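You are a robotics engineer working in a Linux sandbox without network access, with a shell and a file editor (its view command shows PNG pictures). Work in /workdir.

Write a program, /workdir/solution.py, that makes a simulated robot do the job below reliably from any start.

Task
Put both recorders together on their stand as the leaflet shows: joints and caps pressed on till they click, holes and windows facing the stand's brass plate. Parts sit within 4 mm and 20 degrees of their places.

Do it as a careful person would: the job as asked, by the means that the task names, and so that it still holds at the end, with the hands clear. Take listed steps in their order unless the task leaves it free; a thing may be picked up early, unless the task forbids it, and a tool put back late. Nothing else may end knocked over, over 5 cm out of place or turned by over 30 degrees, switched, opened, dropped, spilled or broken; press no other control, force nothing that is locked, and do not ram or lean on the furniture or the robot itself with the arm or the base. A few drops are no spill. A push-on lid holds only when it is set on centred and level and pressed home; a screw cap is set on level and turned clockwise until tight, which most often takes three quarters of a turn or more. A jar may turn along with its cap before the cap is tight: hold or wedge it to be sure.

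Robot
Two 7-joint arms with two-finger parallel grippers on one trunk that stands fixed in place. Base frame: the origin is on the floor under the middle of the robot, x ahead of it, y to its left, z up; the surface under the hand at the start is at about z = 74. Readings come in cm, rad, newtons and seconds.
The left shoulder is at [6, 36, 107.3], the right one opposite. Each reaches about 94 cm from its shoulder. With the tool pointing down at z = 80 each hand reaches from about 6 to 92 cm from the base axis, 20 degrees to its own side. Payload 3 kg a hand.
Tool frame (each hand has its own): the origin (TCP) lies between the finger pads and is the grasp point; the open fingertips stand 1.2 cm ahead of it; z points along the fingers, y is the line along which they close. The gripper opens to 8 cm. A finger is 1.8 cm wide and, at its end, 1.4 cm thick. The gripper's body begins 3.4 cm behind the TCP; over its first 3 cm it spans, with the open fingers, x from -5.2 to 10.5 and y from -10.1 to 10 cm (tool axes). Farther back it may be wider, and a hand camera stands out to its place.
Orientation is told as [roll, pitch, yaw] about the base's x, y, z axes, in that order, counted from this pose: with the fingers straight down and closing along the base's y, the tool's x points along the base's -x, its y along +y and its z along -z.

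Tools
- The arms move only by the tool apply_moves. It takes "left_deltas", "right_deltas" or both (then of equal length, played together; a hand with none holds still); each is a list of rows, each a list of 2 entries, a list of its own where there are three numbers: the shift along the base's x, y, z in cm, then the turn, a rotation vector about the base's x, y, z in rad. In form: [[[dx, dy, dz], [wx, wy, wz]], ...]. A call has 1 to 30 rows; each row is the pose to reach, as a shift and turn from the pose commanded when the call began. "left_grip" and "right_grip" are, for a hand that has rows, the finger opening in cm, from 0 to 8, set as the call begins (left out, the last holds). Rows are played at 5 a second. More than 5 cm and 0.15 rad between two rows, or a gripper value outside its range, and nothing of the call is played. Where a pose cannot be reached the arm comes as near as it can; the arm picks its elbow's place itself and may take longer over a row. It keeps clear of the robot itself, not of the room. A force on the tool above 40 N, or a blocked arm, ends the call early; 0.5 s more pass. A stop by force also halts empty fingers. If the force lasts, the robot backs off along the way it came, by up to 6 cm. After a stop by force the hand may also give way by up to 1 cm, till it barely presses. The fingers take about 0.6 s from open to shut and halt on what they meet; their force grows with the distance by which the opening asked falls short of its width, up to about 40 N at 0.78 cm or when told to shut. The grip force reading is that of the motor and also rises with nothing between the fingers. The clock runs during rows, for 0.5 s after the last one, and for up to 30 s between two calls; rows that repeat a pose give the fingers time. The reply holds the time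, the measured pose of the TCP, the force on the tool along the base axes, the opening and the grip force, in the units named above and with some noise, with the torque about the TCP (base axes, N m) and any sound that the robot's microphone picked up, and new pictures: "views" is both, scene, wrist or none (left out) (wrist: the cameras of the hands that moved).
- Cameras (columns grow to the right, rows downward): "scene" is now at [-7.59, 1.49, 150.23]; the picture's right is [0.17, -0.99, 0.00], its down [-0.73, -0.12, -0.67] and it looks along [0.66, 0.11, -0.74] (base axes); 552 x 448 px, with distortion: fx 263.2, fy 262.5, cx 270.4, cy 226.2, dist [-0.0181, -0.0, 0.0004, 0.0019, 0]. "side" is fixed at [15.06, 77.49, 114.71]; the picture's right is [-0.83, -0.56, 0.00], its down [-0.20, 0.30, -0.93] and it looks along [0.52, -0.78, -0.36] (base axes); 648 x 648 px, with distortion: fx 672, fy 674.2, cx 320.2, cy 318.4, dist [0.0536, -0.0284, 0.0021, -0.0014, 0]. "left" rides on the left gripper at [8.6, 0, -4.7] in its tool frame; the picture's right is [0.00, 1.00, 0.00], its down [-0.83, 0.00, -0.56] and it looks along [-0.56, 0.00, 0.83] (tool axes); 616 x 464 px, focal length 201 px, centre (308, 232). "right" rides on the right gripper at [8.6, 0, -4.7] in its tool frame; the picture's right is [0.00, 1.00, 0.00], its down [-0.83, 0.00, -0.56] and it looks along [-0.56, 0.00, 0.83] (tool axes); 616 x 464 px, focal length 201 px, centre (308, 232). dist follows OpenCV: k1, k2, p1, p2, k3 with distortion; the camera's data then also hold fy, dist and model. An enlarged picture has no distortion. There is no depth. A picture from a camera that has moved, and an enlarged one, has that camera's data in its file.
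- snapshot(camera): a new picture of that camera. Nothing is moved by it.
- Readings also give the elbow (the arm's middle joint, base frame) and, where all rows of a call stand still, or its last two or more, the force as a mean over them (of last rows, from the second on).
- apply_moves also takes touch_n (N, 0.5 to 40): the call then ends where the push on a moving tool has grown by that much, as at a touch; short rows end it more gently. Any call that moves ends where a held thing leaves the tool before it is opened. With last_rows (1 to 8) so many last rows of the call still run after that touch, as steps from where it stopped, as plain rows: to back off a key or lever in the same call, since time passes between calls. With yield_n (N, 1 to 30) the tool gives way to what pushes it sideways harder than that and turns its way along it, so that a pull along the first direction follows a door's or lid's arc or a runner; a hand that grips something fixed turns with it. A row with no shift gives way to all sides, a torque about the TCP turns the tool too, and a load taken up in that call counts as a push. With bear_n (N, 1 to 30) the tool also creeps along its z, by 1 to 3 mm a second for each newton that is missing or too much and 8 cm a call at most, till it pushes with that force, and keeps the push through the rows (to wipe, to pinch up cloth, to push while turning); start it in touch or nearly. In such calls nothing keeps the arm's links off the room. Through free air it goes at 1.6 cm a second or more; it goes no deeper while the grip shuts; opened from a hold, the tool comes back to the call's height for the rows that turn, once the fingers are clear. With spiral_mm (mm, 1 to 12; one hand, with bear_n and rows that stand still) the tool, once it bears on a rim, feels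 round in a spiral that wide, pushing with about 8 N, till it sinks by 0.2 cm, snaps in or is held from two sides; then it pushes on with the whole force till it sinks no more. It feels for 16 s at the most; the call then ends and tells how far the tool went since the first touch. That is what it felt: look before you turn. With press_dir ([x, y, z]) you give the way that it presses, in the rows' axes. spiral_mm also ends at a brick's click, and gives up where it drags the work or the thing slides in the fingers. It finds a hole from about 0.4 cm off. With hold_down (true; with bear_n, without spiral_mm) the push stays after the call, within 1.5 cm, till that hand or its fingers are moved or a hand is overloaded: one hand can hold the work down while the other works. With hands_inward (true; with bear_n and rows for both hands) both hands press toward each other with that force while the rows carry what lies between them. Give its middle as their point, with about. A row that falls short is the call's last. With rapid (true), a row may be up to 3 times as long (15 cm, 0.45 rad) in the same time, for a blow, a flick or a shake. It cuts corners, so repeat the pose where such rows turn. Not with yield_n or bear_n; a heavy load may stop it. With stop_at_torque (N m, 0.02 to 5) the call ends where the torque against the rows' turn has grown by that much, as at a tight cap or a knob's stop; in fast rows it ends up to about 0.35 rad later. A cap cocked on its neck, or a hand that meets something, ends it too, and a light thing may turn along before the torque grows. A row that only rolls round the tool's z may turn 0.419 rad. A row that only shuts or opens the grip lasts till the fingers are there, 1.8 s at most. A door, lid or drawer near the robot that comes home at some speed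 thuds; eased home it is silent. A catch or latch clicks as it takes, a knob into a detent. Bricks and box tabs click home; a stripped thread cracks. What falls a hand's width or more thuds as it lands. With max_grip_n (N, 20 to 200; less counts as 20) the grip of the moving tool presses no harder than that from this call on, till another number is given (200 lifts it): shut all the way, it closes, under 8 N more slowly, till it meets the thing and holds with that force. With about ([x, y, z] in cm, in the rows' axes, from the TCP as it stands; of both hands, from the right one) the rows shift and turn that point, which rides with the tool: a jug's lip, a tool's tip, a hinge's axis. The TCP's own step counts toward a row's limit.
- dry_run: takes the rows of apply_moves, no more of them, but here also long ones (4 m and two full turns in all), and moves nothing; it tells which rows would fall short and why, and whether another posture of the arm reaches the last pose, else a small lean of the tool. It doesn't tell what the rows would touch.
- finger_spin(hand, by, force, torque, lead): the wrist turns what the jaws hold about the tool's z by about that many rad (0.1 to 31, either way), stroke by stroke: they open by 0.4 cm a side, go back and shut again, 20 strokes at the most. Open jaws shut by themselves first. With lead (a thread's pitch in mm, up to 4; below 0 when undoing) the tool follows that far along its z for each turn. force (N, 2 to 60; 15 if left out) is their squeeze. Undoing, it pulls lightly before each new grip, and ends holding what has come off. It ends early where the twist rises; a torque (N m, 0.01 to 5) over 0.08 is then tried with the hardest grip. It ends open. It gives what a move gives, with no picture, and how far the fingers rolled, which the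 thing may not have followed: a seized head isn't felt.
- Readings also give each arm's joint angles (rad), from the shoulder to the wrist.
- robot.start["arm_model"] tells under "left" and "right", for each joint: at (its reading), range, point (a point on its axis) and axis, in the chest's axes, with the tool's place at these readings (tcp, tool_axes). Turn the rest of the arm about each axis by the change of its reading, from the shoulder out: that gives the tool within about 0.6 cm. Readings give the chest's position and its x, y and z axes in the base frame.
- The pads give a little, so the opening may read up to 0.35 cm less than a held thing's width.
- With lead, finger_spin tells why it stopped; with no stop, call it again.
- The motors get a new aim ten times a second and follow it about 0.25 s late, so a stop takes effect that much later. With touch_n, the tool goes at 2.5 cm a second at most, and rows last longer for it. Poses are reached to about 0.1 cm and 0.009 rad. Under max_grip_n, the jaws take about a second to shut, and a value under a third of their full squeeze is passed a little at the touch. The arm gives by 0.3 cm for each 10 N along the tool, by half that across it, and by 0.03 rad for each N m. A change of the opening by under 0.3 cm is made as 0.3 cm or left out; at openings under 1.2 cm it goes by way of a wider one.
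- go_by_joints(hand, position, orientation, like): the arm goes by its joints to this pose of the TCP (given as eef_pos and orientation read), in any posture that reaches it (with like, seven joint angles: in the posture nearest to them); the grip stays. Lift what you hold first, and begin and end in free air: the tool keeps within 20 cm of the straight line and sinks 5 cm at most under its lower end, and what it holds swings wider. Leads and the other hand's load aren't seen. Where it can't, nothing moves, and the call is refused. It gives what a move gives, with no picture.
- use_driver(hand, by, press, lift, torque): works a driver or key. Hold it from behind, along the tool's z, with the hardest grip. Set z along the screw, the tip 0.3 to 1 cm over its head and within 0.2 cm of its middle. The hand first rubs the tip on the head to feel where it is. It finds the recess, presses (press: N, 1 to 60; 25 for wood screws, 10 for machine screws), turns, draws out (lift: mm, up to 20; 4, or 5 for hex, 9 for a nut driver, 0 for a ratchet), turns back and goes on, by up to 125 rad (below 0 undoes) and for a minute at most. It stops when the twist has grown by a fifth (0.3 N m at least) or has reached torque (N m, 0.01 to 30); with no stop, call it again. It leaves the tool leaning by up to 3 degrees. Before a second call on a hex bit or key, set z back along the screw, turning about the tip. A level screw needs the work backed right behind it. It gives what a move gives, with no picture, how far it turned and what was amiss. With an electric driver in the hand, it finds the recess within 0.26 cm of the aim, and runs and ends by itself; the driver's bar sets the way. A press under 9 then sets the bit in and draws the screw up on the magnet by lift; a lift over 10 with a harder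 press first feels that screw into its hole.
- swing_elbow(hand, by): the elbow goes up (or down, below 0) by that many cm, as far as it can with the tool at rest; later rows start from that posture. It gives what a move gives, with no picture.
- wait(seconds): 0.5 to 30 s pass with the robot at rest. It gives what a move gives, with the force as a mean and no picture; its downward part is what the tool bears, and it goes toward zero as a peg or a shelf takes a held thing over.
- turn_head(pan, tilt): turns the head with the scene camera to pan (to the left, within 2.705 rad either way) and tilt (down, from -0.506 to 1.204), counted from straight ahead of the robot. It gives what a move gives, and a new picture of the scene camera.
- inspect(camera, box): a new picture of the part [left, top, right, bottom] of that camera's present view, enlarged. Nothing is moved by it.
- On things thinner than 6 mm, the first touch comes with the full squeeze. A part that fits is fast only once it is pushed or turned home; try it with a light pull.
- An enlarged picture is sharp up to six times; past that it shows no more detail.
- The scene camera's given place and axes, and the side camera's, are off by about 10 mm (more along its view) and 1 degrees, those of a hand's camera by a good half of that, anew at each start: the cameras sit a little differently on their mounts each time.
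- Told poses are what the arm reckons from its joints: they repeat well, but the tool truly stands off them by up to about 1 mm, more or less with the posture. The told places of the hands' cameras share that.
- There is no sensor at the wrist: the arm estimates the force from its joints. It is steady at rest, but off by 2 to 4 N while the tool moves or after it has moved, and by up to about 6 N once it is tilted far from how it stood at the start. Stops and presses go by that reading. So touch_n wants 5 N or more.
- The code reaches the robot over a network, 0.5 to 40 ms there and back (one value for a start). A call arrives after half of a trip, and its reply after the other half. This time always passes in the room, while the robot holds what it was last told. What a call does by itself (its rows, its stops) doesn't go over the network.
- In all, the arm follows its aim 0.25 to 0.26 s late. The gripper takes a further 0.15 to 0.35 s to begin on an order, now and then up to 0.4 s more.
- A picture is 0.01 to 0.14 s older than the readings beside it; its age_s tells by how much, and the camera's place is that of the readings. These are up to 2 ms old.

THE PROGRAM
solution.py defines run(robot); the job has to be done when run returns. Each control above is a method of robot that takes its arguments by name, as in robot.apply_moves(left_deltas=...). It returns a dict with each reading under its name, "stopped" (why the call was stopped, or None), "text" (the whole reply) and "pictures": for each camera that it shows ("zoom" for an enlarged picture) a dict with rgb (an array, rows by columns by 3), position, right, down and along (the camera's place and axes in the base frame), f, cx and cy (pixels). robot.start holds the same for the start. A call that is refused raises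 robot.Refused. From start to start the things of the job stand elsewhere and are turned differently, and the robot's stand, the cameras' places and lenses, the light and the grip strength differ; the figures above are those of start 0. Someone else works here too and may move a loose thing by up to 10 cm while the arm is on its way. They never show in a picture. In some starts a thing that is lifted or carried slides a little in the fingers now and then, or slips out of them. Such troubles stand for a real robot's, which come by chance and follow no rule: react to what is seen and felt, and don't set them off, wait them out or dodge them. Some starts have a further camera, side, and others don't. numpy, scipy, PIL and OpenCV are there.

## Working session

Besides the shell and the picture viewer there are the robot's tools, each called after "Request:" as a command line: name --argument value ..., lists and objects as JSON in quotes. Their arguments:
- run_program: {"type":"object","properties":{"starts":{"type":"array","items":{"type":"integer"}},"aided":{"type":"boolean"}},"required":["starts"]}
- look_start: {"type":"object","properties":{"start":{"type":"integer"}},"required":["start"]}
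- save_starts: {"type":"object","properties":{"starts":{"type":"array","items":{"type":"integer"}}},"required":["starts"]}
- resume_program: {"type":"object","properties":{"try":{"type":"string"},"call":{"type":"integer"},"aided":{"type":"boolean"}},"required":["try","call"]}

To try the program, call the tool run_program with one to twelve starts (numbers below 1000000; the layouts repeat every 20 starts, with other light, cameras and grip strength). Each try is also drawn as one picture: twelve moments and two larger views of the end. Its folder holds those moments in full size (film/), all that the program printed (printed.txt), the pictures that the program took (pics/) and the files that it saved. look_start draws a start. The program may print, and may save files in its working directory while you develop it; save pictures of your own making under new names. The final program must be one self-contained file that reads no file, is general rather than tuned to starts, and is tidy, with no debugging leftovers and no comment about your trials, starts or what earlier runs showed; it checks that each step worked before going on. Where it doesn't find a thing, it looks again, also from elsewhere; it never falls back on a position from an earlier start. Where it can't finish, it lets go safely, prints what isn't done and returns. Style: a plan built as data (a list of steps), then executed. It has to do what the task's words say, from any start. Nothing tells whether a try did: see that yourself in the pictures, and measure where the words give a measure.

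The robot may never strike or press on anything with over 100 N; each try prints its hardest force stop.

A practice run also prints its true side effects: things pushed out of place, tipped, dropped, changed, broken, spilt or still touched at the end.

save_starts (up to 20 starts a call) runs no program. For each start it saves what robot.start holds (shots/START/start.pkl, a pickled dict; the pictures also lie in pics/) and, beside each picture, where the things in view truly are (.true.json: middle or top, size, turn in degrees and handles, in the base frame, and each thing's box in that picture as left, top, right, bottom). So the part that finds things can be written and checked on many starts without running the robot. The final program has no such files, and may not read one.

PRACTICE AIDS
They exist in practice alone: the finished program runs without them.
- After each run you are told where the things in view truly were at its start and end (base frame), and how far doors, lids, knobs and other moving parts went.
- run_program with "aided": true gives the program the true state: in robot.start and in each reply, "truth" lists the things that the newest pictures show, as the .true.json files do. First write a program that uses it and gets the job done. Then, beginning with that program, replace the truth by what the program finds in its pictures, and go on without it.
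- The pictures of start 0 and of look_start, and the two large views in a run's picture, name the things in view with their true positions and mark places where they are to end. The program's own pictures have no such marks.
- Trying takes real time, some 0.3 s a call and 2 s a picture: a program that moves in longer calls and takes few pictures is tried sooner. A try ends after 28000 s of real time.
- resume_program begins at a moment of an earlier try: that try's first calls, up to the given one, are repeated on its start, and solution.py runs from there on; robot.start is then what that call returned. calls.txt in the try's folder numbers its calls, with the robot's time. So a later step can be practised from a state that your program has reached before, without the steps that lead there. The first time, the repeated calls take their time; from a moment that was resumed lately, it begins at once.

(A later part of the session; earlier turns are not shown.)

```bash
cd /workdir && cat src/40_vision.py src/45_search.py
```

```text
# ---------------------------------------------------------------- pictures and edge fitting

def signature(rgb):
    """Log brightness and two log colour ratios."""
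    g = np.log(np.asarray(rgb, np.float32) + 8)
    return np.stack([g.mean(-1), g[..., 0] - g[..., 1], g[..., 2] - g[..., 1]], -1)


class View:
    """A picture without distortion, and where it was taken from."""

    def __init__(self, picture, told, error, white):
        self.rgb = np.asarray(picture["rgb"], np.float32)
        self.f, self.centre = picture["f"], np.array([picture["cx"], picture["cy"]]) - 0.5
        self.told, self.error = told, error     # the camera's pose as reckoned, and what corrects its mount
        self.slack = np.eye(4)                  # what corrects this one picture
        self.white = white                      # the table top's signature in this camera
        self.screens = []                       # obstacles that may hide things, each with its owner

    @property
    def pose(self):
        return self.told @ self.error @ self.slack

    def pixels(self, local):
        return self.f * local[..., :2] / np.maximum(local[..., 2:], 1e-3) + self.centre

    def project(self, points):
        return self.pixels(apply(inv(self.pose), points))

    def inside(self, uv, border=2):
        return ((uv > border) & (uv < np.array(self.rgb.shape[1::-1]) - 1 - border)).all(-1)

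    def colours(self, uv):
        flat = uv.reshape(len(uv), -1, 2).astype(np.float32)
        return cv2.remap(self.rgb, flat, None, cv2.INTER_LINEAR, borderMode=cv2.BORDER_REPLICATE).reshape(*uv.shape[:-1], 3)

    def screened(self, points, owner=None):
        return screened(self.pose[:3, 3], points, [solid for thing, solid in self.screens if thing is not owner])


def screened(eyes, points, solids):
    """Which of the points lie behind one of the solids, these taken as boxes."""
    if not solids or not len(points):
        return np.zeros(len(points), bool)
    back = inv(np.array([P for P, _, _ in solids]))
    half = np.array([half * ([0.85, 0.85, 1] if is_round else 1) for _, half, is_round in solids])[:, None]
    eye = apply(back, np.atleast_2d(eyes))
    ray = apply(back, points) - eye + 1e-9
    enter, leave = ((-half * np.sign(ray) - eye) / ray).max(-1), ((half * np.sign(ray) - eye) / ray).min(-1)
    return ((enter < leave) & (enter > 0) & ((1 - enter) * norm(ray, axis=-1) > 0.05)).any(0)


class Lines:
    """Short lines across a thing's edges in a view, with the evidence for an edge along each."""
    STEPS = np.arange(-24, 25)

    def __init__(self, view, thing, reach):
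        self.view, self.thing = view, thing
        to_camera = inv(view.pose) @ thing.pose
        eye = inv(to_camera)[:3, 3]
        rows = thing.shape.edges(eye, thing.marks)
        self.index = np.flatnonzero(rows[:, 10])
        local = apply(to_camera, rows[self.index, :3])
        self.index = self.index[view.inside(view.pixels(local), 5) & (local[:, 2] > 1)]
        self.index = self.index[~view.screened(apply(thing.pose, rows[self.index, :3]), thing)]
        rows = rows[self.index]
        self.points, self.weight, self.kind = rows[:, :3], rows[:, 10], rows[:, 11]
        if not len(rows):
            return
        local = apply(to_camera, self.points)
        self.start = view.pixels(local)
        along, inward = (view.pixels(apply(to_camera, self.points + 0.01 * rows[:, k:k + 3])) - self.start for k in (3, 6))
        along = unit(along)
        self.normal = along[:, ::-1] * [1, -1]
        self.normal *= -np.sign((self.normal * inward).sum(1, keepdims=True) + 1e-12)
        scale = view.f / local[:, 2]
        self.step = np.maximum(0.5, reach * scale / 20)
        self.size = self.step / scale
        sideways = np.linspace(-1, 1, 5) * np.clip(0.09 * scale, 1, 6)[:, None]
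        uv = (self.start[:, None, None] + (self.step[:, None] * self.STEPS)[..., None, None] * self.normal[:, None, None]
              + sideways[:, None, :, None] * along[:, None, None])
        rgb = view.colours(uv).mean(2)
        slope = gaussian_filter1d(rgb, 1.5, axis=1, order=1, mode="nearest") * 3.8
        grey = slope.mean(-1)
        self.strength = (np.hypot(grey, 2.5 * norm(slope - grey[..., None], axis=-1))
                         / (rgb.mean(-1).mean(1, keepdims=True) + 40))
        within = signature(rgb[:, np.maximum(np.arange(len(self.STEPS)) - 4, 0)])
        expected = self.palette(to_camera, eye)[rows[:, 9].astype(int)][:, None]
        mismatch = np.nan_to_num((((within - expected) / [0.5, 0.09, 0.09]) ** 2).sum(-1), nan=1.0)
        s = self.strength
        peak = np.pad((s[:, 1:-1] >= s[:, :-2]) & (s[:, 1:-1] > s[:, 2:]), ((0, 0), (1, 1)))
        self.evidence = peak * s ** 2 / (s ** 2 + 0.07 ** 2) * (0.25 + 0.75 * np.exp(-mismatch / 2))
        below, above = np.roll(s, 1, 1), np.roll(s, -1, 1)
        self.place = self.STEPS + peak * np.clip((above - below) / (2 * (2 * s - above - below) + 1e-9), -0.5, 0.5)

    def palette(self, to_camera, eye):
        """The thing's colours as this picture shows them."""
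        samples = self.thing.shape.samples
        uv = self.view.pixels(apply(to_camera, samples[:, :3]))
        good = self.view.inside(uv) & ((unit(eye - samples[:, :3]) * samples[:, 3:6]).sum(1) > 0.4)
        good[good] = ~self.view.screened(apply(self.thing.pose, samples[good, :3]), self.thing)
        palette = np.full((HOLLOW + 1, 3), np.nan)
        for colour in np.unique(samples[good, 6]).astype(int):
            palette[colour] = np.median(signature(self.view.colours(uv[good & (samples[:, 6] == colour)])), 0)
        return palette

    def linearised(self):
        """Where the edges now lie along the lines (in steps), and how that changes with thing and camera."""
        view = self.view
        to_camera = inv(view.pose) @ self.thing.pose
        local = apply(to_camera, self.points)
        place = ((view.pixels(local) - self.start) * self.normal).sum(1) / self.step
        g = np.c_[self.normal, -(self.normal * local[:, :2]).sum(1) / local[:, 2]] * (view.f / local[:, 2] / self.step)[:, None]
        own = g @ to_camera[:3, :3]
        turn = np.cross(self.points - self.thing.pivot * Z, own)
        if isinstance(self.thing, Part):
            turn[self.kind != MARK, 2] = 0
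        return place, np.c_[own, turn], -np.c_[g, np.cross(local, g)]

    def matched(self, place, width):
        """For each line, the offset to the edge that most likely belongs to it, and the trust in it."""
        offset = self.place - place[:, None]
        likely = self.evidence * np.exp(-0.5 * (offset / width[:, None]) ** 2)
        best = likely.argmax(1)[:, None]
        return np.take_along_axis(offset, best, 1)[:, 0], np.take_along_axis(likely, best, 1)[:, 0]

    def tally(self):
        """For each kind of edge, how many of the lines bear it out, and how many there are."""
        trust = self.matched(self.linearised()[0], np.maximum(2.5, 0.035 / self.size))[1]
        borne = trust > np.where(self.kind == FLANK, 0.14, 0.2)     # glossy flanks mirror their surroundings
        return np.array([np.bincount(self.kind.astype(int), counts, 3) for counts in (borne, np.ones(len(borne)))])

    def agreement(self, places, width):
        """The summed evidence for each of many sets of edge places."""
        table = gaussian_filter1d(self.evidence, width, axis=1, mode="constant") * width * 2.5
        column = np.clip(np.rint(places).astype(int) - self.STEPS[0], 0, len(self.STEPS) - 1)
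        return np.minimum(table, 1)[np.arange(len(table)), column] @ self.weight


def fit(pairs, doubts, reaches=(0.6, 0.25, 0.1), mounts=(0, 0), slack=(0.12, 0.002)):
    """Moves things and cameras till the edges agree in all (view, thing) pairs; returns the covariance.

    doubts tells how far off each thing may be, along and about its own axes; mounts tells the same for
    each camera's mount, and slack for each of several views."""
    errors = {id(view.error): (view.error, mounts) for view, _ in pairs}
    errors.update({id(view.slack): (view.slack, slack if len(dict(pairs)) > 1 else (0, 0)) for view, _ in pairs})
    blocks = {key: slice(6 * k, 6 * k + 6) for k, key in enumerate([*doubts, *errors])}
    doubt = np.concatenate([*doubts.values(), *(np.repeat(size, 3) for _, size in errors.values())]) + 1e-6
    total = np.zeros(len(doubt))

    def system(lines):
        place, by_thing, by_camera = lines.linearised()
        J = np.zeros((len(place), len(doubt)))
        J[:, blocks[lines.thing]] = by_thing
        J[:, blocks[id(lines.view.error)]] = J[:, blocks[id(lines.view.slack)]] = by_camera
        return place, J

    def advance(step):
        total[:] += step
        for thing in doubts:
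            thing.pose = thing.pose @ shift(z=thing.pivot) @ twist(step[blocks[thing]]) @ shift(z=-thing.pivot)
        for key, (error, _) in errors.items():
            error[:] = error @ twist(step[blocks[key]])

    def best_of_trials(found):
        rng, step = np.random.default_rng(0), np.zeros(len(doubt))
        linear = [(lines, system(lines)[1]) for lines in found]
        for spread, width in ((1.2, 3.0), (1.0, 2.0), (0.4, 1.5), (0.15, 1.2)):
            for block in blocks.values():
                touched = [(lines, J) for lines, J in linear if J[:, block].any()]
                if touched and doubt[block].max() > 0.03:
                    trials = np.tile(step, (500, 1))
                    varied = rng.random((499, 6)) < rng.uniform(0.15, 1, (499, 1))
                    trials[1:, block] += rng.normal(0, spread, (499, 6)) * doubt[block] * varied
                    score = sum(lines.agreement(trials @ J.T, width) for lines, J in touched)
                    step = trials[np.argmax(score - 0.5 * (((total + trials) / doubt) ** 2).sum(1))]
        return step

    for reach in reaches:
        found = [lines for lines in (Lines(view, thing, reach) for view, thing in pairs) if len(lines.points)]
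        if reach > 0.3:
            advance(best_of_trials(found))
        for width in (5, 3.5, 2.5, 2):
            H, b = np.diag(doubt ** -2.0), -total / doubt ** 2
            for lines in found:
                place, J = system(lines)
                offset, trust = lines.matched(place, np.maximum(width, 0.025 / lines.size))
                noise = np.hypot(0.02 / lines.size, np.maximum(0.4 / lines.step, 0.5))
                w = trust * lines.weight / noise ** 2 / max(1, len(place) / 60)
                H, b = H + J.T @ (J * w[:, None]), b + J.T @ (w * offset)
            advance(np.linalg.solve(H, b))
    for thing in doubts:
        thing.tally = sum((lines.tally() for lines in found if lines.thing is thing), np.zeros((2, 3)))
    return inv(H)


def fit_camera_to_fingers(pairs):
    """Corrects the error that the views share: by the dark pads on their pale fingers, then by their edges."""
    across, along = np.arange(-2.16, 2.2, 0.12), np.arange(-3.2, 3.2, 0.16)
    shifts = np.array(list(product(across, across, along)))
    contrast = -0.02 * (shifts ** 2).sum(1)
    for view, fingers in pairs:
        samples = fingers.shape.samples
        local = apply(inv(view.told) @ fingers.pose, samples[:, :3])
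        for part in np.array_split(np.arange(len(shifts)), 4):
            level = signature(view.colours(view.pixels(local - shifts[part, None])))[..., 0]
            contrast[part] += level[:, samples[:, 6] == PALE].mean(1) - level[:, samples[:, 6] == BLACK].mean(1)
    pairs[0][0].error[:] = pose(p=shifts[contrast.argmax()])
    for reaches in ((0.4, 0.25), (0.15, 0.1)):
        fit(pairs, {fingers: np.zeros(6) for _, fingers in pairs}, reaches, mounts=(0.15, 0.008), slack=(0, 0))
    return min(fingers.support for _, fingers in pairs) > 0.65


# ---------------------------------------------------------------- finding things by their colours

# Signatures of the materials against the table top: (colours that look so, mean, spread).
TONES = [([PALE], (-0.05, 0, 0), (0.3, 0.012, 0.016)), ([PALE], (-0.6, 0, -0.005), (0.3, 0.016, 0.022)),
         ([SLATE], (-0.8, -0.052, 0.076), (0.3, 0.018, 0.022)), ([BLACK], (-1.4, 0.005, 0.035), (0.25, 0.025, 0.035)),
         ([CORK], (-0.6, 0.195, -0.3), (0.3, 0.035, 0.045)), ([BRASS], (-0.6, 0.21, -0.65), (0.3, 0.04, 0.15)),
         ([WOOD], (-0.95, 0.27, -0.19), (0.22, 0.05, 0.055)), ([CREAM], (-0.2, 0.04, -0.093), (0.35, 0.016, 0.026)),
         ([BROWN], (-1.3, 0.28, -0.1), (0.28, 0.08, 0.04)),
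         ([BROWN, WOOD], (-0.8, 0.14, -0.06), (0.25, 0.04, 0.035)),
         ([BROWN, HOLLOW], (-2.3, 0.33, -0.13), (0.4, 0.16, 0.08)),
         ([CREAM, HOLLOW], (-1.05, 0.05, -0.115), (0.3, 0.022, 0.035))]
SPOTS = np.array(list(product(np.arange(22, 98, 0.7), np.arange(-66, 66, 0.7), [TABLE + 2])))


class Scan(View):
    """A view in which things can be looked for by their colours."""

    def table_tone(self):
        uv = self.project(SPOTS[(SPOTS[:, 0] < 80) & (abs(SPOTS[:, 1]) < 50)] - 2 * Z)
        tones = signature(self.colours(uv[self.inside(uv)]))
        return np.median(tones[tones[:, 0] > np.percentile(tones[:, 0], 70) - 0.35], 0)

    @cached_property
    def maps(self):
        """A map for each colour: from -1 (not that colour) to 1, and 0 where unknown."""
        tones = cv2.split(signature(cv2.GaussianBlur(self.rgb, (0, 0), 0.8)))
        like, total = np.zeros((HOLLOW + 1,) + tones[0].shape, np.float32), 0.002
        for colours, means, spreads in TONES:
            off = sum(((tone - float(white + mean)) / spread) ** 2
                      for tone, white, mean, spread in zip(tones, self.white, means, spreads))
            one = cv2.pow(1 + off / 8, -5)
            like[colours] += one
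            total += one
        maps = np.pad(np.clip(3 * like / total - 1, -1, 1), ((0, 0), (1, 1), (1, 1)))
        for owner, solid in self.screens:
            if owner is None:
                maps[:, self.outline(solid)] = 0
        return maps

    def outline(self, solid):
        P, half, is_round = solid
        ring = rot(2, np.arange(12) * np.pi / 6)[:, :2, 0] if is_round else list(product((-1, 1), repeat=2))
        local = apply(inv(self.pose) @ P, np.array([(x, y, z) for x, y in ring for z in (-1, 1)]) * (half + 0.15))
        mask = np.zeros(np.add(self.rgb.shape[:2], 2), np.uint8)
        if local[:, 2].min() > 0.5:
            cv2.fillConvexPoly(mask, cv2.convexHull(np.int32(self.pixels(local) + 1.5)), 1)
        return mask > 0

    def account_for(self, thing):
        """Keeps the colours of a thing that is found from counting for another."""
        if not any(owner is thing for owner, _ in self.screens):
            self.screens += [(thing, solid) for solid in thing.solids()]
        for mask in map(self.outline, thing.solids()):
            if isinstance(thing, Part):
                self.maps[:, mask] = 0
            else:
                for colour in (BROWN, HOLLOW):
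                    self.maps[colour, mask] = np.minimum(self.maps[colour, mask], 0.3)

    def lookup(self, maps, colours, local):
        uv = np.clip(self.pixels(local) + 1.5, 0, np.array(maps.shape[:0:-1]) - 1).astype(np.int32)
        return maps[colours, uv[..., 1], uv[..., 0]]

    def nearby(self, colours, width, points):
        """The share of these colours within about width cm of each point, or -1 out of sight."""
        local = apply(inv(self.pose), points)
        size = int(width * self.f / norm(local, axis=1).min()) | 1
        share = cv2.blur(np.float32(self.maps[list(colours)].max(0) > 0), (size, size))
        return np.where(self.inside(self.pixels(local)), self.lookup(share[None], 0, local), -1)

    def score(self, samples, poses, least=0.0):
        """For each pose, the summed agreement of the samples that face the camera, and their summed weight."""
        to_camera, samples = np.float32(inv(self.pose) @ poses), np.float32(samples)
        local = apply(to_camera, samples[:, :3])
        eyes = -(to_camera[:, None, :3, 3] @ to_camera[:, :3, :3])[:, 0]
        facing = eyes @ samples[:, 3:6].T - (samples[:, :3] * samples[:, 3:6]).sum(1)
        facing = np.maximum(0, facing / norm(eyes - samples[:, :3].mean(0), axis=1, keepdims=True) - least)
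        match = self.lookup(self.maps, samples[:, 6].astype(int), local)
        return (facing * match).sum(1), (facing * (match != 0)).sum(1)


def colour_rating(thing, scans, poses, samples=None):
    """How well the thing's colours agree with the scans at each pose; without samples, the poses are alike."""
    in_sight = [samples] * len(scans)
    if samples is None:
        samples = thing.shape.samples
        in_sight = [samples[~thing.shape.hidden(samples[:, :3], at(inv(poses[0]), scan.pose[:3, 3]))] for scan in scans]
    match, weight = np.sum([scan.score(part, poses) for scan, part in zip(scans, in_sight)], 0)
    return match / (0.7 * weight + 0.06 * len(samples) * min(2, len(scans)))


def resting_poses(thing, scans, spots, rng):
    """Groups of poses in which the thing may rest at those of the spots that show its colours."""
    loose = isinstance(thing, Part)
    colours = np.bincount(thing.shape.samples[:, 6].astype(int))
    own = np.flatnonzero(colours > 0.1 * colours.sum()) if loose else [colours.argmax()]
    shares = np.array([scan.nearby(own, 2 if loose else 7, spots) for scan in scans])
    share = np.maximum(shares, 0).sum(0) / np.maximum(1, (shares >= 0).sum(0))
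    on_table = np.max([scan.nearby((PALE, SLATE), 16, spots) for scan in scans], 0) > 0.15
    seeds = rng.permutation(spots[(share > 0.3) & on_table] * [1, 1, 0])[:700 if loose else 400]
    turns = spin(np.arange(24) * np.pi / 12)
    groups = [turns @ shift(z=TABLE)]
    if loose:
        groups = [np.concatenate([turns @ frame(X, Z, (-thing.pivot, 0, TABLE + thing.radius + lift))
                                  for lift in (0.2, 1.2)]),
                  np.array([P for lift in (0, 0.6, STAND_TOP)
                            for P in (shift(z=TABLE + lift), frame(-Z, X, Z * (TABLE + lift + thing.length)))])]
    return [(pose(p=seeds)[:, None] @ group).reshape(-1, 4, 4) for group in groups]


def promising(thing, scans, poses, count, rng):
    """The best few of the poses, each unlike the others and nudged till its colours agree best."""
    if not len(poses):
        return []
    loose = isinstance(thing, Part)
    few = rng.permutation(thing.shape.samples)[:90 if loose else None]
    scores = np.concatenate([colour_rating(thing, scans, part, few) for part in np.array_split(poses, len(poses) // 2000 + 1)])
    middles, pointers = at(poses, thing.pivot * Z), poses[:, :3, 2 if loose else 0]
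    spread = [0.4, 0.4, 0.4, 0.12 + 0.3 / thing.pivot, 0.12 + 0.3 / thing.pivot, 0] if loose else [1, 1, 0, 0, 0, 0.15]
    found = []
    while len(found) < count and scores.max() > -9:
        best = scores.argmax()
        P = poses[best] @ shift(z=thing.pivot)
        scores[(norm(middles - middles[best], axis=1) < (2.5 if loose else 8))
               & (pointers @ pointers[best] > (0.6 if loose else 0.9))] = -9
        for scale in (1, 0.8, 0.6, 0.4, 0.3, 0.2):
            steps = np.vstack([np.zeros(6), rng.normal(0, scale, (100, 6)) * spread])
            trials = P @ pose(Rotation.from_rotvec(steps[:, 3:]).as_matrix(), steps[:, :3]) @ shift(z=-thing.pivot)
            P = P @ twist(steps[np.argsort(-colour_rating(thing, scans, trials))[:6]].mean(0))
        found.append(P @ shift(z=-thing.pivot))
    return found


def doubt_of(thing, cm):
    """A doubt in the thing's pose that moves its ends by about that many cm."""
    if isinstance(thing, Part):
        return cm * np.array([1, 1, 1, 1 / thing.pivot, 1 / thing.pivot, 0.5 * thing.marks])
    return cm * np.array([1, 1, 0, 0, 0, 0.1])


def settle(thing, scans, candidates):
    """Gives the thing the pose at which colours and edges agree best; tells whether that is convincing."""
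    def use(slacks):
        for scan, slack in zip(scans, slacks):
            scan.slack = slack

    rated, before = [], [scan.slack for scan in scans]
    for P in candidates:
        thing.pose = P
        use(slacks := np.array(before))
        fit([(scan, thing) for scan in scans], {thing: doubt_of(thing, 0.22)}, (0.5, 0.25))
        colour = colour_rating(thing, scans, thing.pose[None])[0]
        rated.append((colour + 1.5 * thing.support, colour, thing.pose, thing.tally, slacks))
    if not rated:
        return False
    _, colour, thing.pose, thing.tally, slacks = max(rated, key=lambda entry: entry[0])
    convincing = colour > 0.35 and thing.support > 0.7
    use(slacks if convincing and isinstance(thing, Part) and len(scans) < 4 else before)
    return convincing


def search(thing, scans, spots, rng, more=()):
    """Looks for the thing at the spots and at the further poses."""
    candidates = [P for poses, count in zip(resting_poses(thing, scans, spots, rng), (7, 3))
                  for P in promising(thing, scans, poses, count, rng)]
    candidates.sort(key=lambda P: -colour_rating(thing, scans, P[None])[0])
    return settle(thing, scans, [*candidates[:4], *more])


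def find_marks(part, scans):
    """Turns the part about its axis to where its holes or its window show; tells whether they do."""
    marks, turns = part.shape.marks, part.pose @ spin(np.arange(120) * np.pi / 60)
    ratings = []
    for colour in np.unique(marks[:, 6]):
        samples = marks[marks[:, 6] == colour]
        match, weight = np.sum([scan.score(samples, turns, 0.4) for scan in scans], 0)
        ratings.append(match / (weight + 0.06 * len(samples)))
    rating = gaussian_filter1d(np.min(ratings, 0), 1.0, mode="wrap")
    before = part.pose
    part.pose, part.marks = turns[rating.argmax()], True
    fit([(scan, part) for scan in scans], {part: doubt_of(part, 0.1)}, (0.25, 0.1))
    borne, seen = part.tally[:, MARK]
    if rating.max() < 0.1 or borne < 0.6 * seen + 2:
        part.pose, part.marks = before, False
    return part.marks
```

```bash
cd /workdir && cat src/60_arm.py src/70_cell.py
```

```text
# ---------------------------------------------------------------- one arm with its hand and camera

def near_to(way):
    """A rating for the ways to a camera."""
    return lambda ways: 6 * angle_between(ways, way)


class Arm:
    """Moves one arm clear of all that the cell knows of, and takes pictures with its camera."""

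    def __init__(self, cell, name):
        self.cell, self.name = cell, name
        start = cell.reading
        self.kin = Kinematics(start["arm_model"][name], np.array(start["chest position"]))
        self.side = np.sign(self.kin.shoulder[1])
        picture = start["pictures"][name]
        self.mount = inv(self.pose) @ frame(picture["along"], picture["right"], picture["position"])
        self.error = np.eye(4)      # the camera's true pose against that mount
        self.white = None           # the table top's signature in this camera
        self.focal, self.centre = picture["f"], np.array([picture["cx"], picture["cy"]])
        self.size = np.array(np.shape(picture["rgb"])[1::-1])
        postures = self.kin.postures(pose(TOOL_DOWN, self.kin.shoulder + [34, 2 * self.side, 5]))[1]
        self.rest = postures[np.argmin(self.strain(postures) + abs(postures[:, [0, 2, 4]]).sum(1))]

    def read(self, what):
        return np.array(self.cell.reading[f"{self.name}_{what}"], float)

    @property
    def pose(self):
        return from_angles(self.read("eef_pos"), self.read("orientation"))

    @property
    def q(self):
        return self.read("joint angles")

    @property
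    def gap(self):
        return float(self.read("finger_gap"))

    @property
    def force(self):
        return self.read("mean force" if f"{self.name}_mean force" in self.cell.reading else "force")

    @property
    def other(self):
        return next(arm for arm in self.cell.arms if arm is not self)

    @property
    def held(self):
        return next((part for part in self.cell.parts if part.bearer is self), None)

    def load(self):
        """The hand and what it holds, as balls in the tool frame."""
        balls = hand_balls(self.gap)
        return np.vstack([balls, carried(self.held.local, self.held.balls())]) if self.held else balls

    def balls(self, q=None, load=None):
        links = self.kin.links(self.q if q is None else q)
        return np.vstack([link_balls(self.kin, links), carried(links[3], self.load() if load is None else load)])

    def space(self, berth=0.0, reserved=()):
        """The room left by the other arm, where it stands and in the postures reserved for it."""
        others = np.vstack([self.other.balls(q) for q in (self.other.q, *reserved)])
        return Space(self.kin, self.load(), self.cell.solids(), others + [0, 0, 0, berth])

    def screens(self):
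        """Boxes for the fingers, the hand and the links, which may hide things from a camera."""
        P, reach = self.pose, self.gap / 2
        boxes = [box(P @ shift(0, side * (reach + out), z), size) for side in (1, -1)
                 for out, z, size in ((0.65, 0.15, (1.9, 1.5, 2.0)), (1.4, -2.2, (2.2, 2.4, 2.8)))]
        boxes += [box(P @ shift(z=-7), (5, 21, 7)), box(P @ shift(-3.7, 0, -6.4), (3.2, 3.2, 4)),
                  box(P @ shift(9, 0, -6), (4, 9, 4))]
        links = link_balls(self.kin, self.kin.links(self.q))
        return boxes + [box(pose(P[:3, :3], ball[:3]), [1.6 * ball[3]] * 3) for ball in links[7:]]

    # ---- judging moves

    def strain(self, q):
        """A cost for postures near the joints' stops, with a low elbow or with an upright upper arm."""
        elbow = at(self.kin.links(q)[0], self.kin.upper)
        return (10 * np.maximum(0, 0.45 - self.kin.room(q)) + 0.08 * np.maximum(0, 125 - elbow[..., 2])
                + 3 * np.maximum(0, 0.2 - abs(q[..., 1])))

    def rate(self, ways, gap, solids, margin=0.08):
        """What it costs to take the open hand along each way (a row of poses) while the other arm rests,
        and the posture to begin in."""
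        space = Space(self.kin, hand_balls(gap, 0.4), solids, self.other.balls(self.other.rest, hand_balls(8)))
        costs, starts = np.full(len(ways), np.inf), np.zeros((len(ways), 7))
        room, middle = np.full(len(ways), SKIN), ways.shape[1] // 2
        for k in np.argsort(abs(np.arange(ways.shape[1]) - middle)):
            free = room > margin
            room[free] = np.minimum(room[free], space.at_tool(ways[free, k]))
        free = np.flatnonzero(room > margin)
        effort = max(1, 200 // (len(free) + 16))
        index, q = self.kin.postures(ways[free, middle], min(14 * effort, 60))
        few = cheapest_each(index, self.strain(q), 3 * effort)
        index, q = free[index[few]], q[few]
        cost = 8 * np.maximum(0, margin + 0.35 - room[index])
        for k in (middle, -1, 0):
            there, reached = self.kin.follow(q, ways[index, k])
            spare = space.of_links(there)
            cost = cost + (self.strain(there) + np.maximum(0, 2.5 - spare)) / 3 + norm(there - q, axis=1)
            good = reached & (spare > 0.3) & (self.kin.room(there) > 0.06)
            index, q, cost, there = index[good], q[good], cost[good], there[good]
        best = cheapest_each(index, cost)
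        costs[index[best]], starts[index[best]] = cost[best], there[best]
        return costs, starts

    # ---- moving

    def travel(self, goals):
        """Goes by the joints to the first of the postures to which there is a free way; a part is carried
        low over the table if that can be done."""
        space, zones = self.space(), [(-np.inf, np.inf)]
        if self.held:
            zones = [self.cell.middle + [(-20 - more, -40, 0), (30, 40, 34 + 2 * more)] for more in (0, 6)] + zones
        way = next(filter(None, (space.path(self.q, goal, zone, self.cell.rng) for goal in goals for zone in zones)), None)
        if way is None:
            raise NoWay(f"the {self.name} arm finds no free way")
        for stop in way:
            for q in np.linspace(self.q, stop, int(abs(stop - self.q).max() / 1.3) + 2)[1:]:
                self.swing(q)

    def swing(self, q, halvings=2):
        P = self.kin.tool(q)
        try:
            reply = self.cell.call("go_by_joints", hand=self.name, position=P[:3, 3].tolist(),
                                   orientation=to_angles(P), like=q.tolist())
        except self.cell.robot.Refused as refusal:
            if not halvings:
                raise NoWay(f"a move of the {self.name} arm was refused: {refusal}") from None
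            self.swing((self.q + q) / 2, halvings - 1)
            return self.swing(q, halvings - 1)
        if reply["stopped"]:
            raise Trouble(f"the {self.name} arm was {reply['stopped']}")

    def park(self):
        """Goes aside and up, out of the other arm's way."""
        if abs(self.q - self.rest).max() > 0.15:
            try:
                self.travel([self.rest])
            except NoWay:
                self.other.travel([self.other.rest])
                self.travel([self.rest])

    def make_way(self):
        """Parks, and checks from there that the stand is where it was."""
        self.park()
        self.cell.watch_stand(self)

    def rows(self, steps, grip=None, **options):
        """Plays shifts and turns, counted from the pose last commanded."""
        options[f"{self.name}_deltas"] = [[list(map(float, row[:3])), list(map(float, row[3:]))] for row in steps]
        if grip is not None:
            options[f"{self.name}_grip"] = float(grip)
        return self.cell.call("apply_moves", **options)

    def glide(self, P, pace=1.5, **options):
        """Goes straight to the pose P, by pace cm a row at the most; tells whether it got there unhindered."""
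        now = self.pose
        way = np.r_[P[:3, 3] - now[:3, 3], rotvec(P[:3, :3] @ now[:3, :3].T)]
        count = min(29, int(max(norm(way[:3]) / pace, norm(way[3:]) / 0.08)) + 1)
        reply = self.rows(np.outer(np.r_[1:count + 1, count] / count, way), **options)
        return not reply["stopped"] and norm(self.pose[:3, 3] - P[:3, 3]) < 0.6

    def grip(self, gap):
        self.rows(np.zeros((5, 6)), gap)

    # ---- looking

    def picture(self, box):
        picture = self.cell.call("inspect", camera=self.name, box=[int(v) for v in box])["pictures"]["zoom"]
        scan = Scan(picture, self.pose @ self.mount, self.error, self.white)
        scan.screens = [(thing, solid) for thing in self.cell.things for solid in thing.solids()]
        scan.screens += [(None, solid) for solid in self.screens()[:5] + self.other.screens()]
        return scan

    def look(self, points, margin=2.5):
        """An enlarged picture that holds the points with that many cm to spare."""
        local = apply(inv(self.pose @ self.mount @ self.error), np.atleast_2d(points))
        scale = self.focal / np.maximum(local[:, 2:], 2)
        uv = np.clip(local[:, :2] * scale + self.centre, 0, self.size)
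        low, high = np.maximum(uv - margin * scale, 0).min(0), np.minimum(uv + margin * scale, self.size).max(0)
        half = self.size / 2 * np.clip(((high - low) / self.size).max(), 1 / 6, 1)
        middle = np.clip((low + high) / 2, half, self.size - half)
        return self.picture(np.r_[middle - half, middle + half])

    def bring_camera(self, points, distance, rating, reserved=()):
        """Takes the camera to a free place from which it sees the points, above all the first of them;
        rating gives a cost for each way from them to the camera."""
        space = self.space(2.5, reserved)
        self.travel(q for stretch in (1, 1, 1.3, 1.7)
                    for q in islice(self.lookouts(np.atleast_2d(points), distance * stretch, rating, space), 0, 80, 40))

    def lookouts(self, points, distance, rating, space):
        """Free postures in which the camera faces the points from about that distance, the best first."""
        rng = self.cell.rng
        ways = unit(rng.normal(size=(5000, 3)))
        eyes = points.mean(0) + ways * distance * rng.uniform(0.95, 1.25, (5000, 1))
        solids = self.cell.solids() + self.other.screens()
        hidden = [screened(eyes, point + 1.8 * unit(eyes - point), solids) for point in points]
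        costs = rating(ways) + 12 * hidden[0] + 10 * np.mean(hidden, 0)
        best = np.argsort(costs * rng.uniform(0.3, 1, 5000))[:900]
        ways, eyes, costs = ways[best], eyes[best], costs[best]
        poses = frame(-ways, rng.normal(size=ways.shape), eyes) @ pose(rot(0, -0.15)) @ inv(self.mount)
        free = space.at_tool(poses) > 2.5
        index, q = self.kin.postures(poses[free], 12)
        q = q[np.argsort(costs[free][index] + self.strain(q) + 0.5 * norm(q - self.q, axis=1)
                         + 0.5 * norm((q - self.rest)[:, :3], axis=1))]
        for first in range(0, len(q), 300):
            some = q[first:first + 300]
            yield from some[(space.of_links(some) > 1) & (self.kin.room(some) > 0.1)]

    def look_at_fingers(self):
        """Finds where the camera truly sits from pictures of the hand's own pads; returns those pictures."""
        for aside in (0, 8, -12, -20):
            self.glide(moved(self.kin.tool(self.rest), aside * self.side * Y), pace=4)
            pairs = []
            for gap in (2.5, 8.0):
                self.grip(gap)
                scan, fingers = self.picture(np.r_[self.centre - [150, -8], self.centre + [150, 232]]), make_fingers(self.gap)
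                scan.screens, fingers.pose = [], self.pose
                pairs.append((scan, fingers))
            if fit_camera_to_fingers(pairs):
                return pairs
        raise Trouble(f"the {self.name} camera does not make out its own fingers")


# ---------------------------------------------------------------- the room as the robot knows it

OVERVIEWS = [(64, 22), (50, 32), (74, 12), (42, 12)]    # the middles of the areas surveyed in turn, y to each arm's side


class Cell:
    """The robot, and what is known of the things round it."""

    def __init__(self, robot):
        self.robot, self.reading, self.rng = robot, robot.start, np.random.default_rng(0)
        self.stand, self.boards, self.parts = make_stand(), make_boards(), make_parts()
        self.things = [self.stand, *self.boards, *self.parts]
        self.arms = [Arm(self, name) for name in ("left", "right")]
        self.middle = None      # between the two boards
        self.covered = []       # the pegs and parts that have a part on them
        right = min(-54, *(arm.balls()[:, 1].min() - 10 for arm in self.arms))
        self.room = self.furniture(top=TABLE + 6, leaflet=75, right=right, left=75)

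    @staticmethod
    def furniture(top, leaflet, right, left):
        """The table, the leaning leaflet with all behind it, the walls and the head's mast."""
        return [box(shift(160, 0, top - 50), (290, 400, 100)),
                box(shift(leaflet, 0, TABLE) @ pose(rot(1, 0.42)) @ shift(10, 0, 14), (20, 400, 31)),
                box(shift(leaflet + 69, 0, 100), (100, 400, 400)), box(shift(-10, 0, 120), (24, 24, 90)),
                box(shift(0, right - 50, 100), (400, 100, 400)), box(shift(0, left + 50, 100), (400, 100, 400))]

    def solids(self, without=None):
        return self.room + [solid for thing in self.things if thing is not without and thing.bearer not in self.arms
                            for solid in thing.solids()]

    def part(self, name):
        return next(part for part in self.parts if part.name == name)

    def site(self, step):
        """The thing that the step's part goes onto, the part's pose there, and how far it slides to get there."""
        if step.onto in PEGS:
            base, point, depth = self.stand, [*PEGS[step.onto][:2], STAND_TOP], PEG_HEIGHT
        else:
            base = self.part(step.onto)
            point, depth = step.height * Z, base.length - step.height
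        return base, frame(Z, -self.stand.pose[:3, 1], at(base.pose, point)), depth

    def note_done(self, step):
        """From now on the step's part moves with the stand, and hides the peg that it is on."""
        self.part(step.part).pass_to(self.stand)
        self.covered.append(step.onto)
        self.stand.shape = make_stand(self.covered).shape

    def call(self, tool, **arguments):
        reply = getattr(self.robot, tool)(**arguments)
        if "left_eef_pos" in reply:
            self.reading = reply
        for arm in self.arms:
            if (part := arm.held) and arm.gap < 1.0:
                part.bearer = part.local = None
                raise Trouble(f"the {part.name} slipped out of the fingers")
        return reply

    def overview(self, turn):
        """Two pictures of the table from each hand."""
        scans = {}
        for arm in self.arms:
            x, y = OVERVIEWS[turn % len(OVERVIEWS)]
            centre = np.array([x, y * arm.side, TABLE + 1])
            area = centre + [(a, b, 0) for a in (-20, 20) for b in (-24, 24)]
            arm.other.park()
            scans[arm] = []
            for way in ((-0.1, 0.15 * arm.side, 1), (-0.75, -0.35 * arm.side, 1)):
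                arm.bring_camera(centre, 44, near_to(way + self.rng.normal(0, 0.35 * bool(turn), 3) * [1, 1, 0]))
                scans[arm].append(scan := arm.look(area, 0))
                scan.screens = [(None, solid) for owner, solid in scan.screens if not owner or owner.bearer in self.arms]
            if arm.white is None:
                arm.white = np.mean([scan.table_tone() for scan in scans[arm]], 0)
            for scan in scans[arm]:
                scan.white = arm.white
        return scans[self.arms[0]] + scans[self.arms[1]]

    def get_bearings(self):
        """Finds out how the cameras sit, and where the stand, the boards and the parts are."""
        for arm in self.arms:
            arm.park()
        fingers = [pair for arm in self.arms for pair in arm.look_at_fingers()]
        fixtures = [self.stand, *self.boards]
        doubts = {thing: doubt_of(thing, 0.4) for thing in fixtures}
        doubts.update({thing: np.repeat([0.04, 0.001], 3) for _, thing in fingers})
        for turn in range(2 * len(OVERVIEWS)):
            scans = self.overview(turn)
            if all(self.find_fixture(thing, scans) for thing in fixtures):
                fit(fingers + list(product(scans, fixtures)), doubts, (1.6, 1.2, 0.8, 0.8, 0.4, 0.2),
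                    mounts=(0.2, 0.012), slack=(0, 0))
                if min(thing.support for thing in fixtures) > 0.8 - 0.02 * turn:
                    break
        else:
            raise Trouble("the stand and the boards were not found")
        x, y, _ = self.middle = np.mean([board.middle for board in self.boards], 0)
        self.room = self.furniture(top=TABLE - BRUSH, leaflet=x + 16.3, right=y - 63, left=y + 75)
        self.find_parts(scans)
        self.match_boards()

    def find_fixture(self, thing, scans):
        """Finds the stand or a board, near its last place if it has one; tells whether it did."""
        before = thing.pose
        if before is None:
            others = [board.middle for board in self.boards if board.pose is not None and thing is not self.stand]
            spots = SPOTS[(norm(SPOTS[:, None] - np.reshape(others, (-1, 3)), axis=-1) > 20).all(1)]
        else:
            spots = SPOTS[norm(SPOTS - thing.middle, axis=1) < 16]
        found = before is not None and settle(thing, scans, [before]) or search(thing, scans, spots, self.rng)
        if not found:
            thing.pose = before
        elif thing is not self.stand and before is not None and thing.pose[:3, 0] @ before[:3, 0] < 0:
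            thing.pose = thing.pose @ spin(np.pi)
        return found

    def watch_stand(self, arm):
        """Looks, from where the arm is, whether the stand is still in its place; if it is not, finds it."""
        stand, before = self.stand, self.stand.pose
        scan = arm.look(stand.middle, 20)
        fit([(scan, stand)], {stand: doubt_of(stand, 0.2)}, (0.5, 0.25))
        borne, seen = stand.tally.sum(1)
        if borne < 0.8 * seen - 3:
            stand.pose = before
            if not self.find_fixture(stand, [scan]) and borne < 0.5 * seen - 8:
                self.survey(stand)
                raise Trouble("the stand was not seen in its place")
        change = inv(before) @ stand.pose
        if change[0, 0] > 0 and norm(change[:2, 3]) + 5 * abs(change[1, 0]) > 1.2:
            raise Trouble("the stand has been moved")
        stand.pose = before

    def find_parts(self, scans, more=()):
        """Finds the loose parts, the large ones first: each where it was, else round the boards and the stand,
        at one of the further poses, or anywhere on the table."""
        near = cdist(SPOTS, [thing.middle for thing in (self.stand, *self.boards)]).min(1) < 18
        table = (SPOTS[:, 0] < self.middle[0] + 16) & (SPOTS[:, 0] > self.middle[0] - 36)
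        for thing in [self.stand, *sorted(self.parts, key=lambda part: (not part.bearer, -part.length))]:
            if thing is not self.stand and not thing.bearer:
                before, thing.marks = thing.pose, False
                if not (before is not None and settle(thing, scans, [before])
                        or any(search(thing, scans, SPOTS[table & area], self.rng, more) for area in (near, ~near))):
                    thing.pose = before
            for scan in scans if thing.bearer not in self.arms else ():
                scan.account_for(thing)

    def match_boards(self):
        """Tells the boards and their ways round apart by the long parts between their posts."""
        cradled = [part for part in self.parts if part.pose is not None and part.cradled]
        axes = np.vstack([[0 * Z]] + [apply(part.pose, part.balls()[:, :3]) for part in cradled])

        def emptiness(poses):
            posts = [at(P @ place, 0 * Z) for board, P in zip(self.boards, poses) for place, _, _ in board.blocks[1:]]
            return np.minimum(cdist(posts, axes).min(1), 3.5).sum()

        options = [np.array([board.pose for board in self.boards[::order]]) @ spin(turns)
                   for order in (1, -1) for turns in product((0, np.pi), repeat=2)]
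        self.boards[0].pose, self.boards[1].pose = min(options, key=emptiness)

    def survey(self, wanted, more=()):
        """Looks over the table, from further places each time, till the wanted thing is found."""
        for turn in range(2 * len(OVERVIEWS)):
            scans = self.overview(turn)
            found = [thing for thing in (self.stand, *self.boards) if self.find_fixture(thing, scans)]
            self.find_parts(scans, more)
            if wanted in found or wanted in self.parts and wanted.pose is not None:
                return
        raise Trouble(f"the {wanted.name} was not found")

    def close_up(self, arm, part):
        scan = arm.look(part.ends)
        for thing in [self.stand, *self.parts]:
            if thing is not part:
                scan.account_for(thing)
        return scan

    def examine(self, part, *goal):
        """Looks at a loose part from close by, to tell its ends apart and to find its marks; returns the pictures."""
        if part.pose is None:
            self.survey(part, goal)
        arm = min(self.arms, key=lambda arm: norm(arm.kin.shoulder - part.middle))
        arm.other.make_way()
        heading = np.arctan2(part.pose[1, 2], part.pose[0, 2] + 1e-9) + 0.45
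        heading += np.pi * (np.cos(heading) > 0)
        part.marks, scans = False, []
        for turn in (0, 2, 1, 3):
            arm.bring_camera([part.middle, *part.ends], 19 + 0.5 * part.length,
                             near_to(rot(2, heading + turn * np.pi / 2)[:, 0] + 0.85 * Z))
            scans.append(self.close_up(arm, part))
            if len(scans) == 2:
                spots = SPOTS[norm((SPOTS - part.middle)[:, :2], axis=1) < 1.6]
                if not search(part, scans, spots, self.rng, [part.pose]):
                    part.pose = None
                    raise Trouble(f"the {part.name} is not where it was")
            if len(scans) >= 2:
                board = min(self.boards, key=lambda board: norm(board.middle - part.middle))
                fit(list(product(scans, (part, board))), {part: doubt_of(part, 0.1), board: doubt_of(board, 0.12)},
                    (0.4, 0.25, 0.1))
                if not part.keyed or find_marks(part, scans):
                    return scans
        unseen = -sum(unit(scan.pose[:3, 3] - part.middle) for scan in scans)
        part.pose = frame(part.pose[:3, 2], unseen, part.pose[:3, 3])
        return scans
```

```bash
cd /workdir && cat src/75_grasps.py
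```

```text
# ---------------------------------------------------------------- choosing grasps

BACK = np.array([7, 4.5, 3, 2, 1.2, 0.6])       # distances at which the way to a grasp is checked
STANDOFF = BACK[0]
TILTS = np.radians([-90, -60, -45, -30, -15, 0, 15, 30, 45, 60, 90])
SHALLOWS = (0.22, 0.48, 0.78)   # how far the fingers may stop short of the part's axis
TURNS = spin(np.arange(24) * np.pi / 12)
WRIST_BALLS = np.array([(0, 0, -17, 6), (0, 0, -23, 8)])
EASY = 6.0      # placings that cost less are not weighed against a change of hands


def ways_through(P, come, go):
    """For each tool pose, the poses on a straight way to it from one direction and on from it in another."""
    come, go = (np.broadcast_to(way, P[:, :3, 3].shape)[:, None] for way in (come, go))
    return moved(P[:, None], np.concatenate([BACK[:, None] * come, 0 * come, BACK[::-1, None] * go], 1))


def cheapest(cell, options, ratings, what):
    """From each arm's costs and postures for the options: the best arm, option and posture."""
    if not any(np.isfinite(costs).any() for costs, _ in ratings):
        raise Trouble(f"the fingers cannot get at {what}")
    costs, starts = zip(*ratings)
    a, k = divmod(np.argmin(costs), len(options))
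    return cell.arms[a], options[k], starts[a][k]


def all_round(part, grasps, offset=0.0):
    """The grasps turned about the part's axis by steps, beginning at that offset from its uppermost side."""
    uppermost = spin(np.arctan2(part.pose[2, 1], part.pose[2, 0]) + offset)
    return ((uppermost @ TURNS)[:, None] @ np.array(grasps)).reshape(-1, 4, 4)


def grasps_of(part, offsets=(0.0, 0.0)):
    """Tool poses in the part's frame at which it can be held, all round its axis, and a cost for each."""
    grasps, costs = [], []
    for site, tilt, flip, shallow in product(part.sites, TILTS + offsets[0], (1, -1), (0, *SHALLOWS)):
        ahead = -np.array([np.cos(tilt), 0, np.sin(tilt)])
        grasp = frame(ahead, flip * np.cross(Y, ahead), site * Z)
        contact = 0.1 * np.sum(2 * part.radius_at(site + np.linspace(-0.8, 0.8, 17)) > part.width_at(grasp) - 0.1)
        grasp = grasp @ shift(z=-shallow)
        spare = clearance(carried(grasp, HAND_BALLS), [], part.balls())
        if spare > 0.3 and not (shallow and abs(tilt) > 1.1):
            grasps.append(grasp)
            costs.append(1.7 - contact + 3 * shallow + 5 * shallow ** 2 + max(0, 1.2 - spare) + 0.08 * abs(site - part.pivot)
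                         + 0.4 * abs(np.sin(2 * tilt)))
    return all_round(part, grasps, offsets[1]), np.tile(costs, len(TURNS))


def rate_picking(arm, part, grasps):
    P = part.pose @ grasps
    solids = arm.cell.solids(part)
    costs, starts = arm.rate(ways_through(P, -P[:, :3, 2], Z), part.opening(grasps[0]), solids)
    free = np.flatnonzero(np.isfinite(costs))
    shut = np.reshape([carried(P[k], finger_balls(part.width_at(grasps[k]))) for k in free], (-1, 2 * len(FINGER_BALLS), 4))
    spare = clearance(shut, solids)
    costs[free] += np.where(spare > 0.05, 12 * np.maximum(0, 0.35 - spare), np.inf)
    for miss in part.misses:
        costs += 6 * np.exp(-norm(P[:, :3, 3] - miss[:3, 3], axis=1) ** 2 - (3 * angle_between(P[:, :3, 2], miss[:3, 2])) ** 2)
    return costs + 4 * abs(P[:, 2, 1]), starts


def rate_placing(arm, part, goal, grasps):
    """Costs of setting the part on its goal with each grasp, and the postures above it; to reach round
    from the far side is dear, as it shuts out the other hand's camera."""
    P = goal @ grasps
    costs, starts = arm.rate(ways_through(P, Z, -P[:, :3, 2]), part.opening(), arm.cell.solids(part))
    fingers = carried(grasps, finger_balls(part.opening()))
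    costs[(fingers[..., 2] - np.minimum(fingers[..., 3], 0.9)).min(1) < 0.15] = np.inf
    return costs + 8 * np.maximum(0, P[:, 1, 2] * arm.side) ** 2, starts


def plan_placing(arm, goal, extras=(0,)):
    """The cheapest way to set the held part on as it is held, in one of the turns for which there are extra costs:
    (cost, the part's pose, the posture above it)."""
    costs, starts = rate_placing(arm, arm.held, goal, TURNS[:len(extras)] @ inv(arm.held.local))
    best = np.argmin(costs := costs + extras)
    return costs[best], goal @ TURNS[best], starts[best]


def plan_handover(giver, part, given, grasps, costs):
    """The cheapest way for the other hand to take the part with one of the grasps:
    (cost, that grasp, the giver's posture, the taker's posture before it), or None."""
    cell, taker = giver.cell, giver.other
    hand = np.vstack([hand_balls(part.opening(), 0.5), finger_balls(part.opening() - 1.2), WRIST_BALLS])
    swept = np.array([shift(z=-back) for back in (0, 1, 2.5, STANDOFF)])
    in_the_way = carried(given @ swept, hand).reshape(-1, 4)
    usable = np.flatnonzero(np.isfinite(costs))
    spare = clearance(carried(grasps[usable], hand), [], in_the_way[:len(hand)])
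    costs = (costs[usable] + 2 * np.maximum(0, 2.5 - spare) + 2 * grasps[usable, :3, 2] @ given[:3, 2])[spare > 0.35]
    usable = usable[spare > 0.35]
    plans = []
    for k in np.argsort(costs)[:60:3]:
        taken = grasps[usable[k]]
        if clearance(carried(taken @ swept, hand), [], in_the_way).min() < 0.3:
            continue
        spots = cell.middle * X + [-14, 0, TABLE + 20] + cell.rng.uniform(-1, 1, (300, 3)) * [6, 8, 7]
        H = pose(Rotation.random(300, cell.rng).as_matrix(), spots) @ shift(z=-(given[2, 3] + taken[2, 3]) / 2)
        H = H[((H @ taken - H @ given)[:, 1, 2] * giver.side > 0.3)
              & (clearance(carried(H, part.balls()), cell.solids(part)) > 3)]
        giving, give_at = giver.rate(ways_through(H @ given, 0 * Z, -(H @ given)[:, :3, 2]), part.opening(), cell.solids(part), 2.5)
        taking, take_at = taker.rate(ways_through(H @ taken, -(H @ taken)[:, :3, 2], 0 * Z), part.opening(), cell.solids(part), 2.5)
        for n in np.argsort(giving + taking)[:8]:
            if np.isfinite(giving[n] + taking[n]):
                postures = {giver: give_at[n], taker: taker.kin.follow(take_at[n], H[n] @ taken)[0][0]}
                if all(Space(arm.kin, hand, [], arm.other.balls(postures[arm.other], hand_balls(4))).of_links(q) > 2
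                       for arm, q in postures.items()):
                    plans.append((costs[k] + giving[n] + taking[n], taken, give_at[n], take_at[n]))
                    break
        if len(plans) == 3:
            break
    return min(plans, key=lambda plan: plan[0], default=None)


def placing_costs(arm, part, goal, grasps, wanted, any_turn):
    """The costs of placing with the wanted ones of all the grasps, if need be in the turn that suits best."""
    wanted, costs = wanted.reshape(len(TURNS), -1), np.full(len(grasps), np.inf)
    rated = np.flatnonzero(wanted.any(0) & (np.arange(len(TURNS)) % 2 == 0)[:, None] if any_turn else wanted)
    costs[rated] = rate_placing(arm, part, goal, grasps[rated])[0]
    return np.tile(costs.reshape(wanted.shape).min(0), len(TURNS)) if any_turn else costs


def taking_costs(arm, part, goal, grasps, flaws):
    return flaws + placing_costs(arm, part, goal, grasps, flaws < 2.5, not part.keyed)


def turning_costs(cell, part, goal):
    """For each turn in which the part may stand on its place, what it costs to take it there and turn it right."""
    grasps, flaws = grasps_of(part)
    tables = np.reshape([placing_costs(arm, part, goal, grasps, flaws < 2.5, False) for arm in cell.arms], (2, len(TURNS), -1))
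    return np.array([(np.roll(tables, -k, 1) + tables).min() for k in range(len(TURNS))])


def plan_picking_by_ends(cell, part):
    """For a short part that is hemmed in, and has to be laid somewhere else first."""
    grasps = all_round(part, [frame(-X, flip * Y, part.pivot * Z) @ shift(z=-shallow)
                              for flip in (1, -1) for shallow in SHALLOWS])
    return cheapest(cell, grasps, [rate_picking(arm, part, grasps) for arm in cell.arms if not part.cradled],
                    f"the {part.name}")


def shut_in(cell, part, earlier):
    """Whether the earlier steps will leave the hands only a few ways to the part, and fewer than now."""
    def ways():
        return sum(np.isfinite(rate_picking(arm, part, grasps_of(part)[0])[0]).sum() for arm in cell.arms)

    now, poses = ways(), [each.pose for each in cell.parts]
    for step in earlier:
        cell.part(step.part).pose = cell.site(step)[1]
    later = ways()
    for each, P in zip(cell.parts, poses):
        each.pose = P
    return later < min(now, 5)


def plan_picking(cell, part, goal=None, loose_fit=False):
    """The arm, the grasp and the posture before it with which the part gets to its goal most easily."""
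    for offsets in [(0, 0), *cell.rng.uniform(-0.13, 0.13, (6, 2))]:
        grasps, flaws = grasps_of(part, offsets)
        picking, starts = zip(*(rate_picking(arm, part, grasps) for arm in cell.arms))
        picking = np.array(picking) + flaws
        if np.isfinite(picking).any():
            break
    else:
        return plan_picking_by_ends(cell, part)
    if goal is None:
        return cheapest(cell, grasps, list(zip(picking, starts)), f"the {part.name}")
    options = [(picking.min() + 100, picking.argmin())]

    def weigh_placing(any_turn, extra):
        placing = np.array([placing_costs(arm, part, goal, grasps, costs < picking.min() + 8, any_turn)
                            for arm, costs in zip(cell.arms, picking)])
        total = picking + placing + 4 * (placing > EASY) + extra
        options.append((total.min(), total.argmin()))

    weigh_placing(not part.marks, 0)
    if loose_fit and part.marks and min(options)[0] > picking.min() + EASY:
        weigh_placing(True, 2 * EASY)
    if min(options)[0] > picking.min() + (4 if loose_fit else 1) * EASY:
        taking = [taking_costs(arm.other, part, goal, grasps, flaws) for arm in cell.arms]
        tried, enough = [], len(options) + 2
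        for flat in np.argsort(picking.ravel())[:np.isfinite(picking).sum()]:
            a, g = divmod(flat, len(grasps))
            if len(tried) < 6 and len(options) < enough and all(a != b or abs(grasps[g] - grasps[h]).max() > 0.7 for b, h in tried):
                tried.append((a, g))
                if plan := plan_handover(cell.arms[a], part, grasps[g], grasps, taking[a]):
                    options.append((picking[a, g] + plan[0] + 3, flat))
    a, g = divmod(min(options)[1], len(grasps))
    return cell.arms[a], grasps[g], starts[a][g]


def plan_setting_down(arm):
    """A free place on the table for the held part: (the tool's pose there, the posture above it)."""
    cell, part, count = arm.cell, arm.held, 1500
    spots = cell.middle + cell.rng.uniform(-1, 1, (count, 3)) * [16, 36, 0] - 6 * X
    toward_hand = np.arctan2(*-inv(part.local)[1::-1, 2])
    rests = np.array([frame(X, Z, (-part.pivot, 0, part.radius)) @ spin(-toward_hand), pose()])
    upright = cell.rng.random(count) < 0.3
    H = pose(rot(2, cell.rng.uniform(0, 2 * np.pi, count)), spots) @ rests[upright.astype(int)]
    free = clearance(carried(H, part.balls()), cell.solids()[1:]) > 3.5
    P = H[free] @ inv(part.local)
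    costs, starts = arm.rate(ways_through(P, Z, -P[:, :3, 2]), part.opening(inv(part.local)), cell.solids(), 0.02)
    costs += upright[free] * (part.length - 8) + 0.3 * np.maximum(0, 24 - norm(spots[free] - cell.stand.middle, axis=1))
    if not np.isfinite(costs).any():
        raise Trouble(f"there is no place to set the {part.name} down")
    return P[costs.argmin()], starts[costs.argmin()]
```

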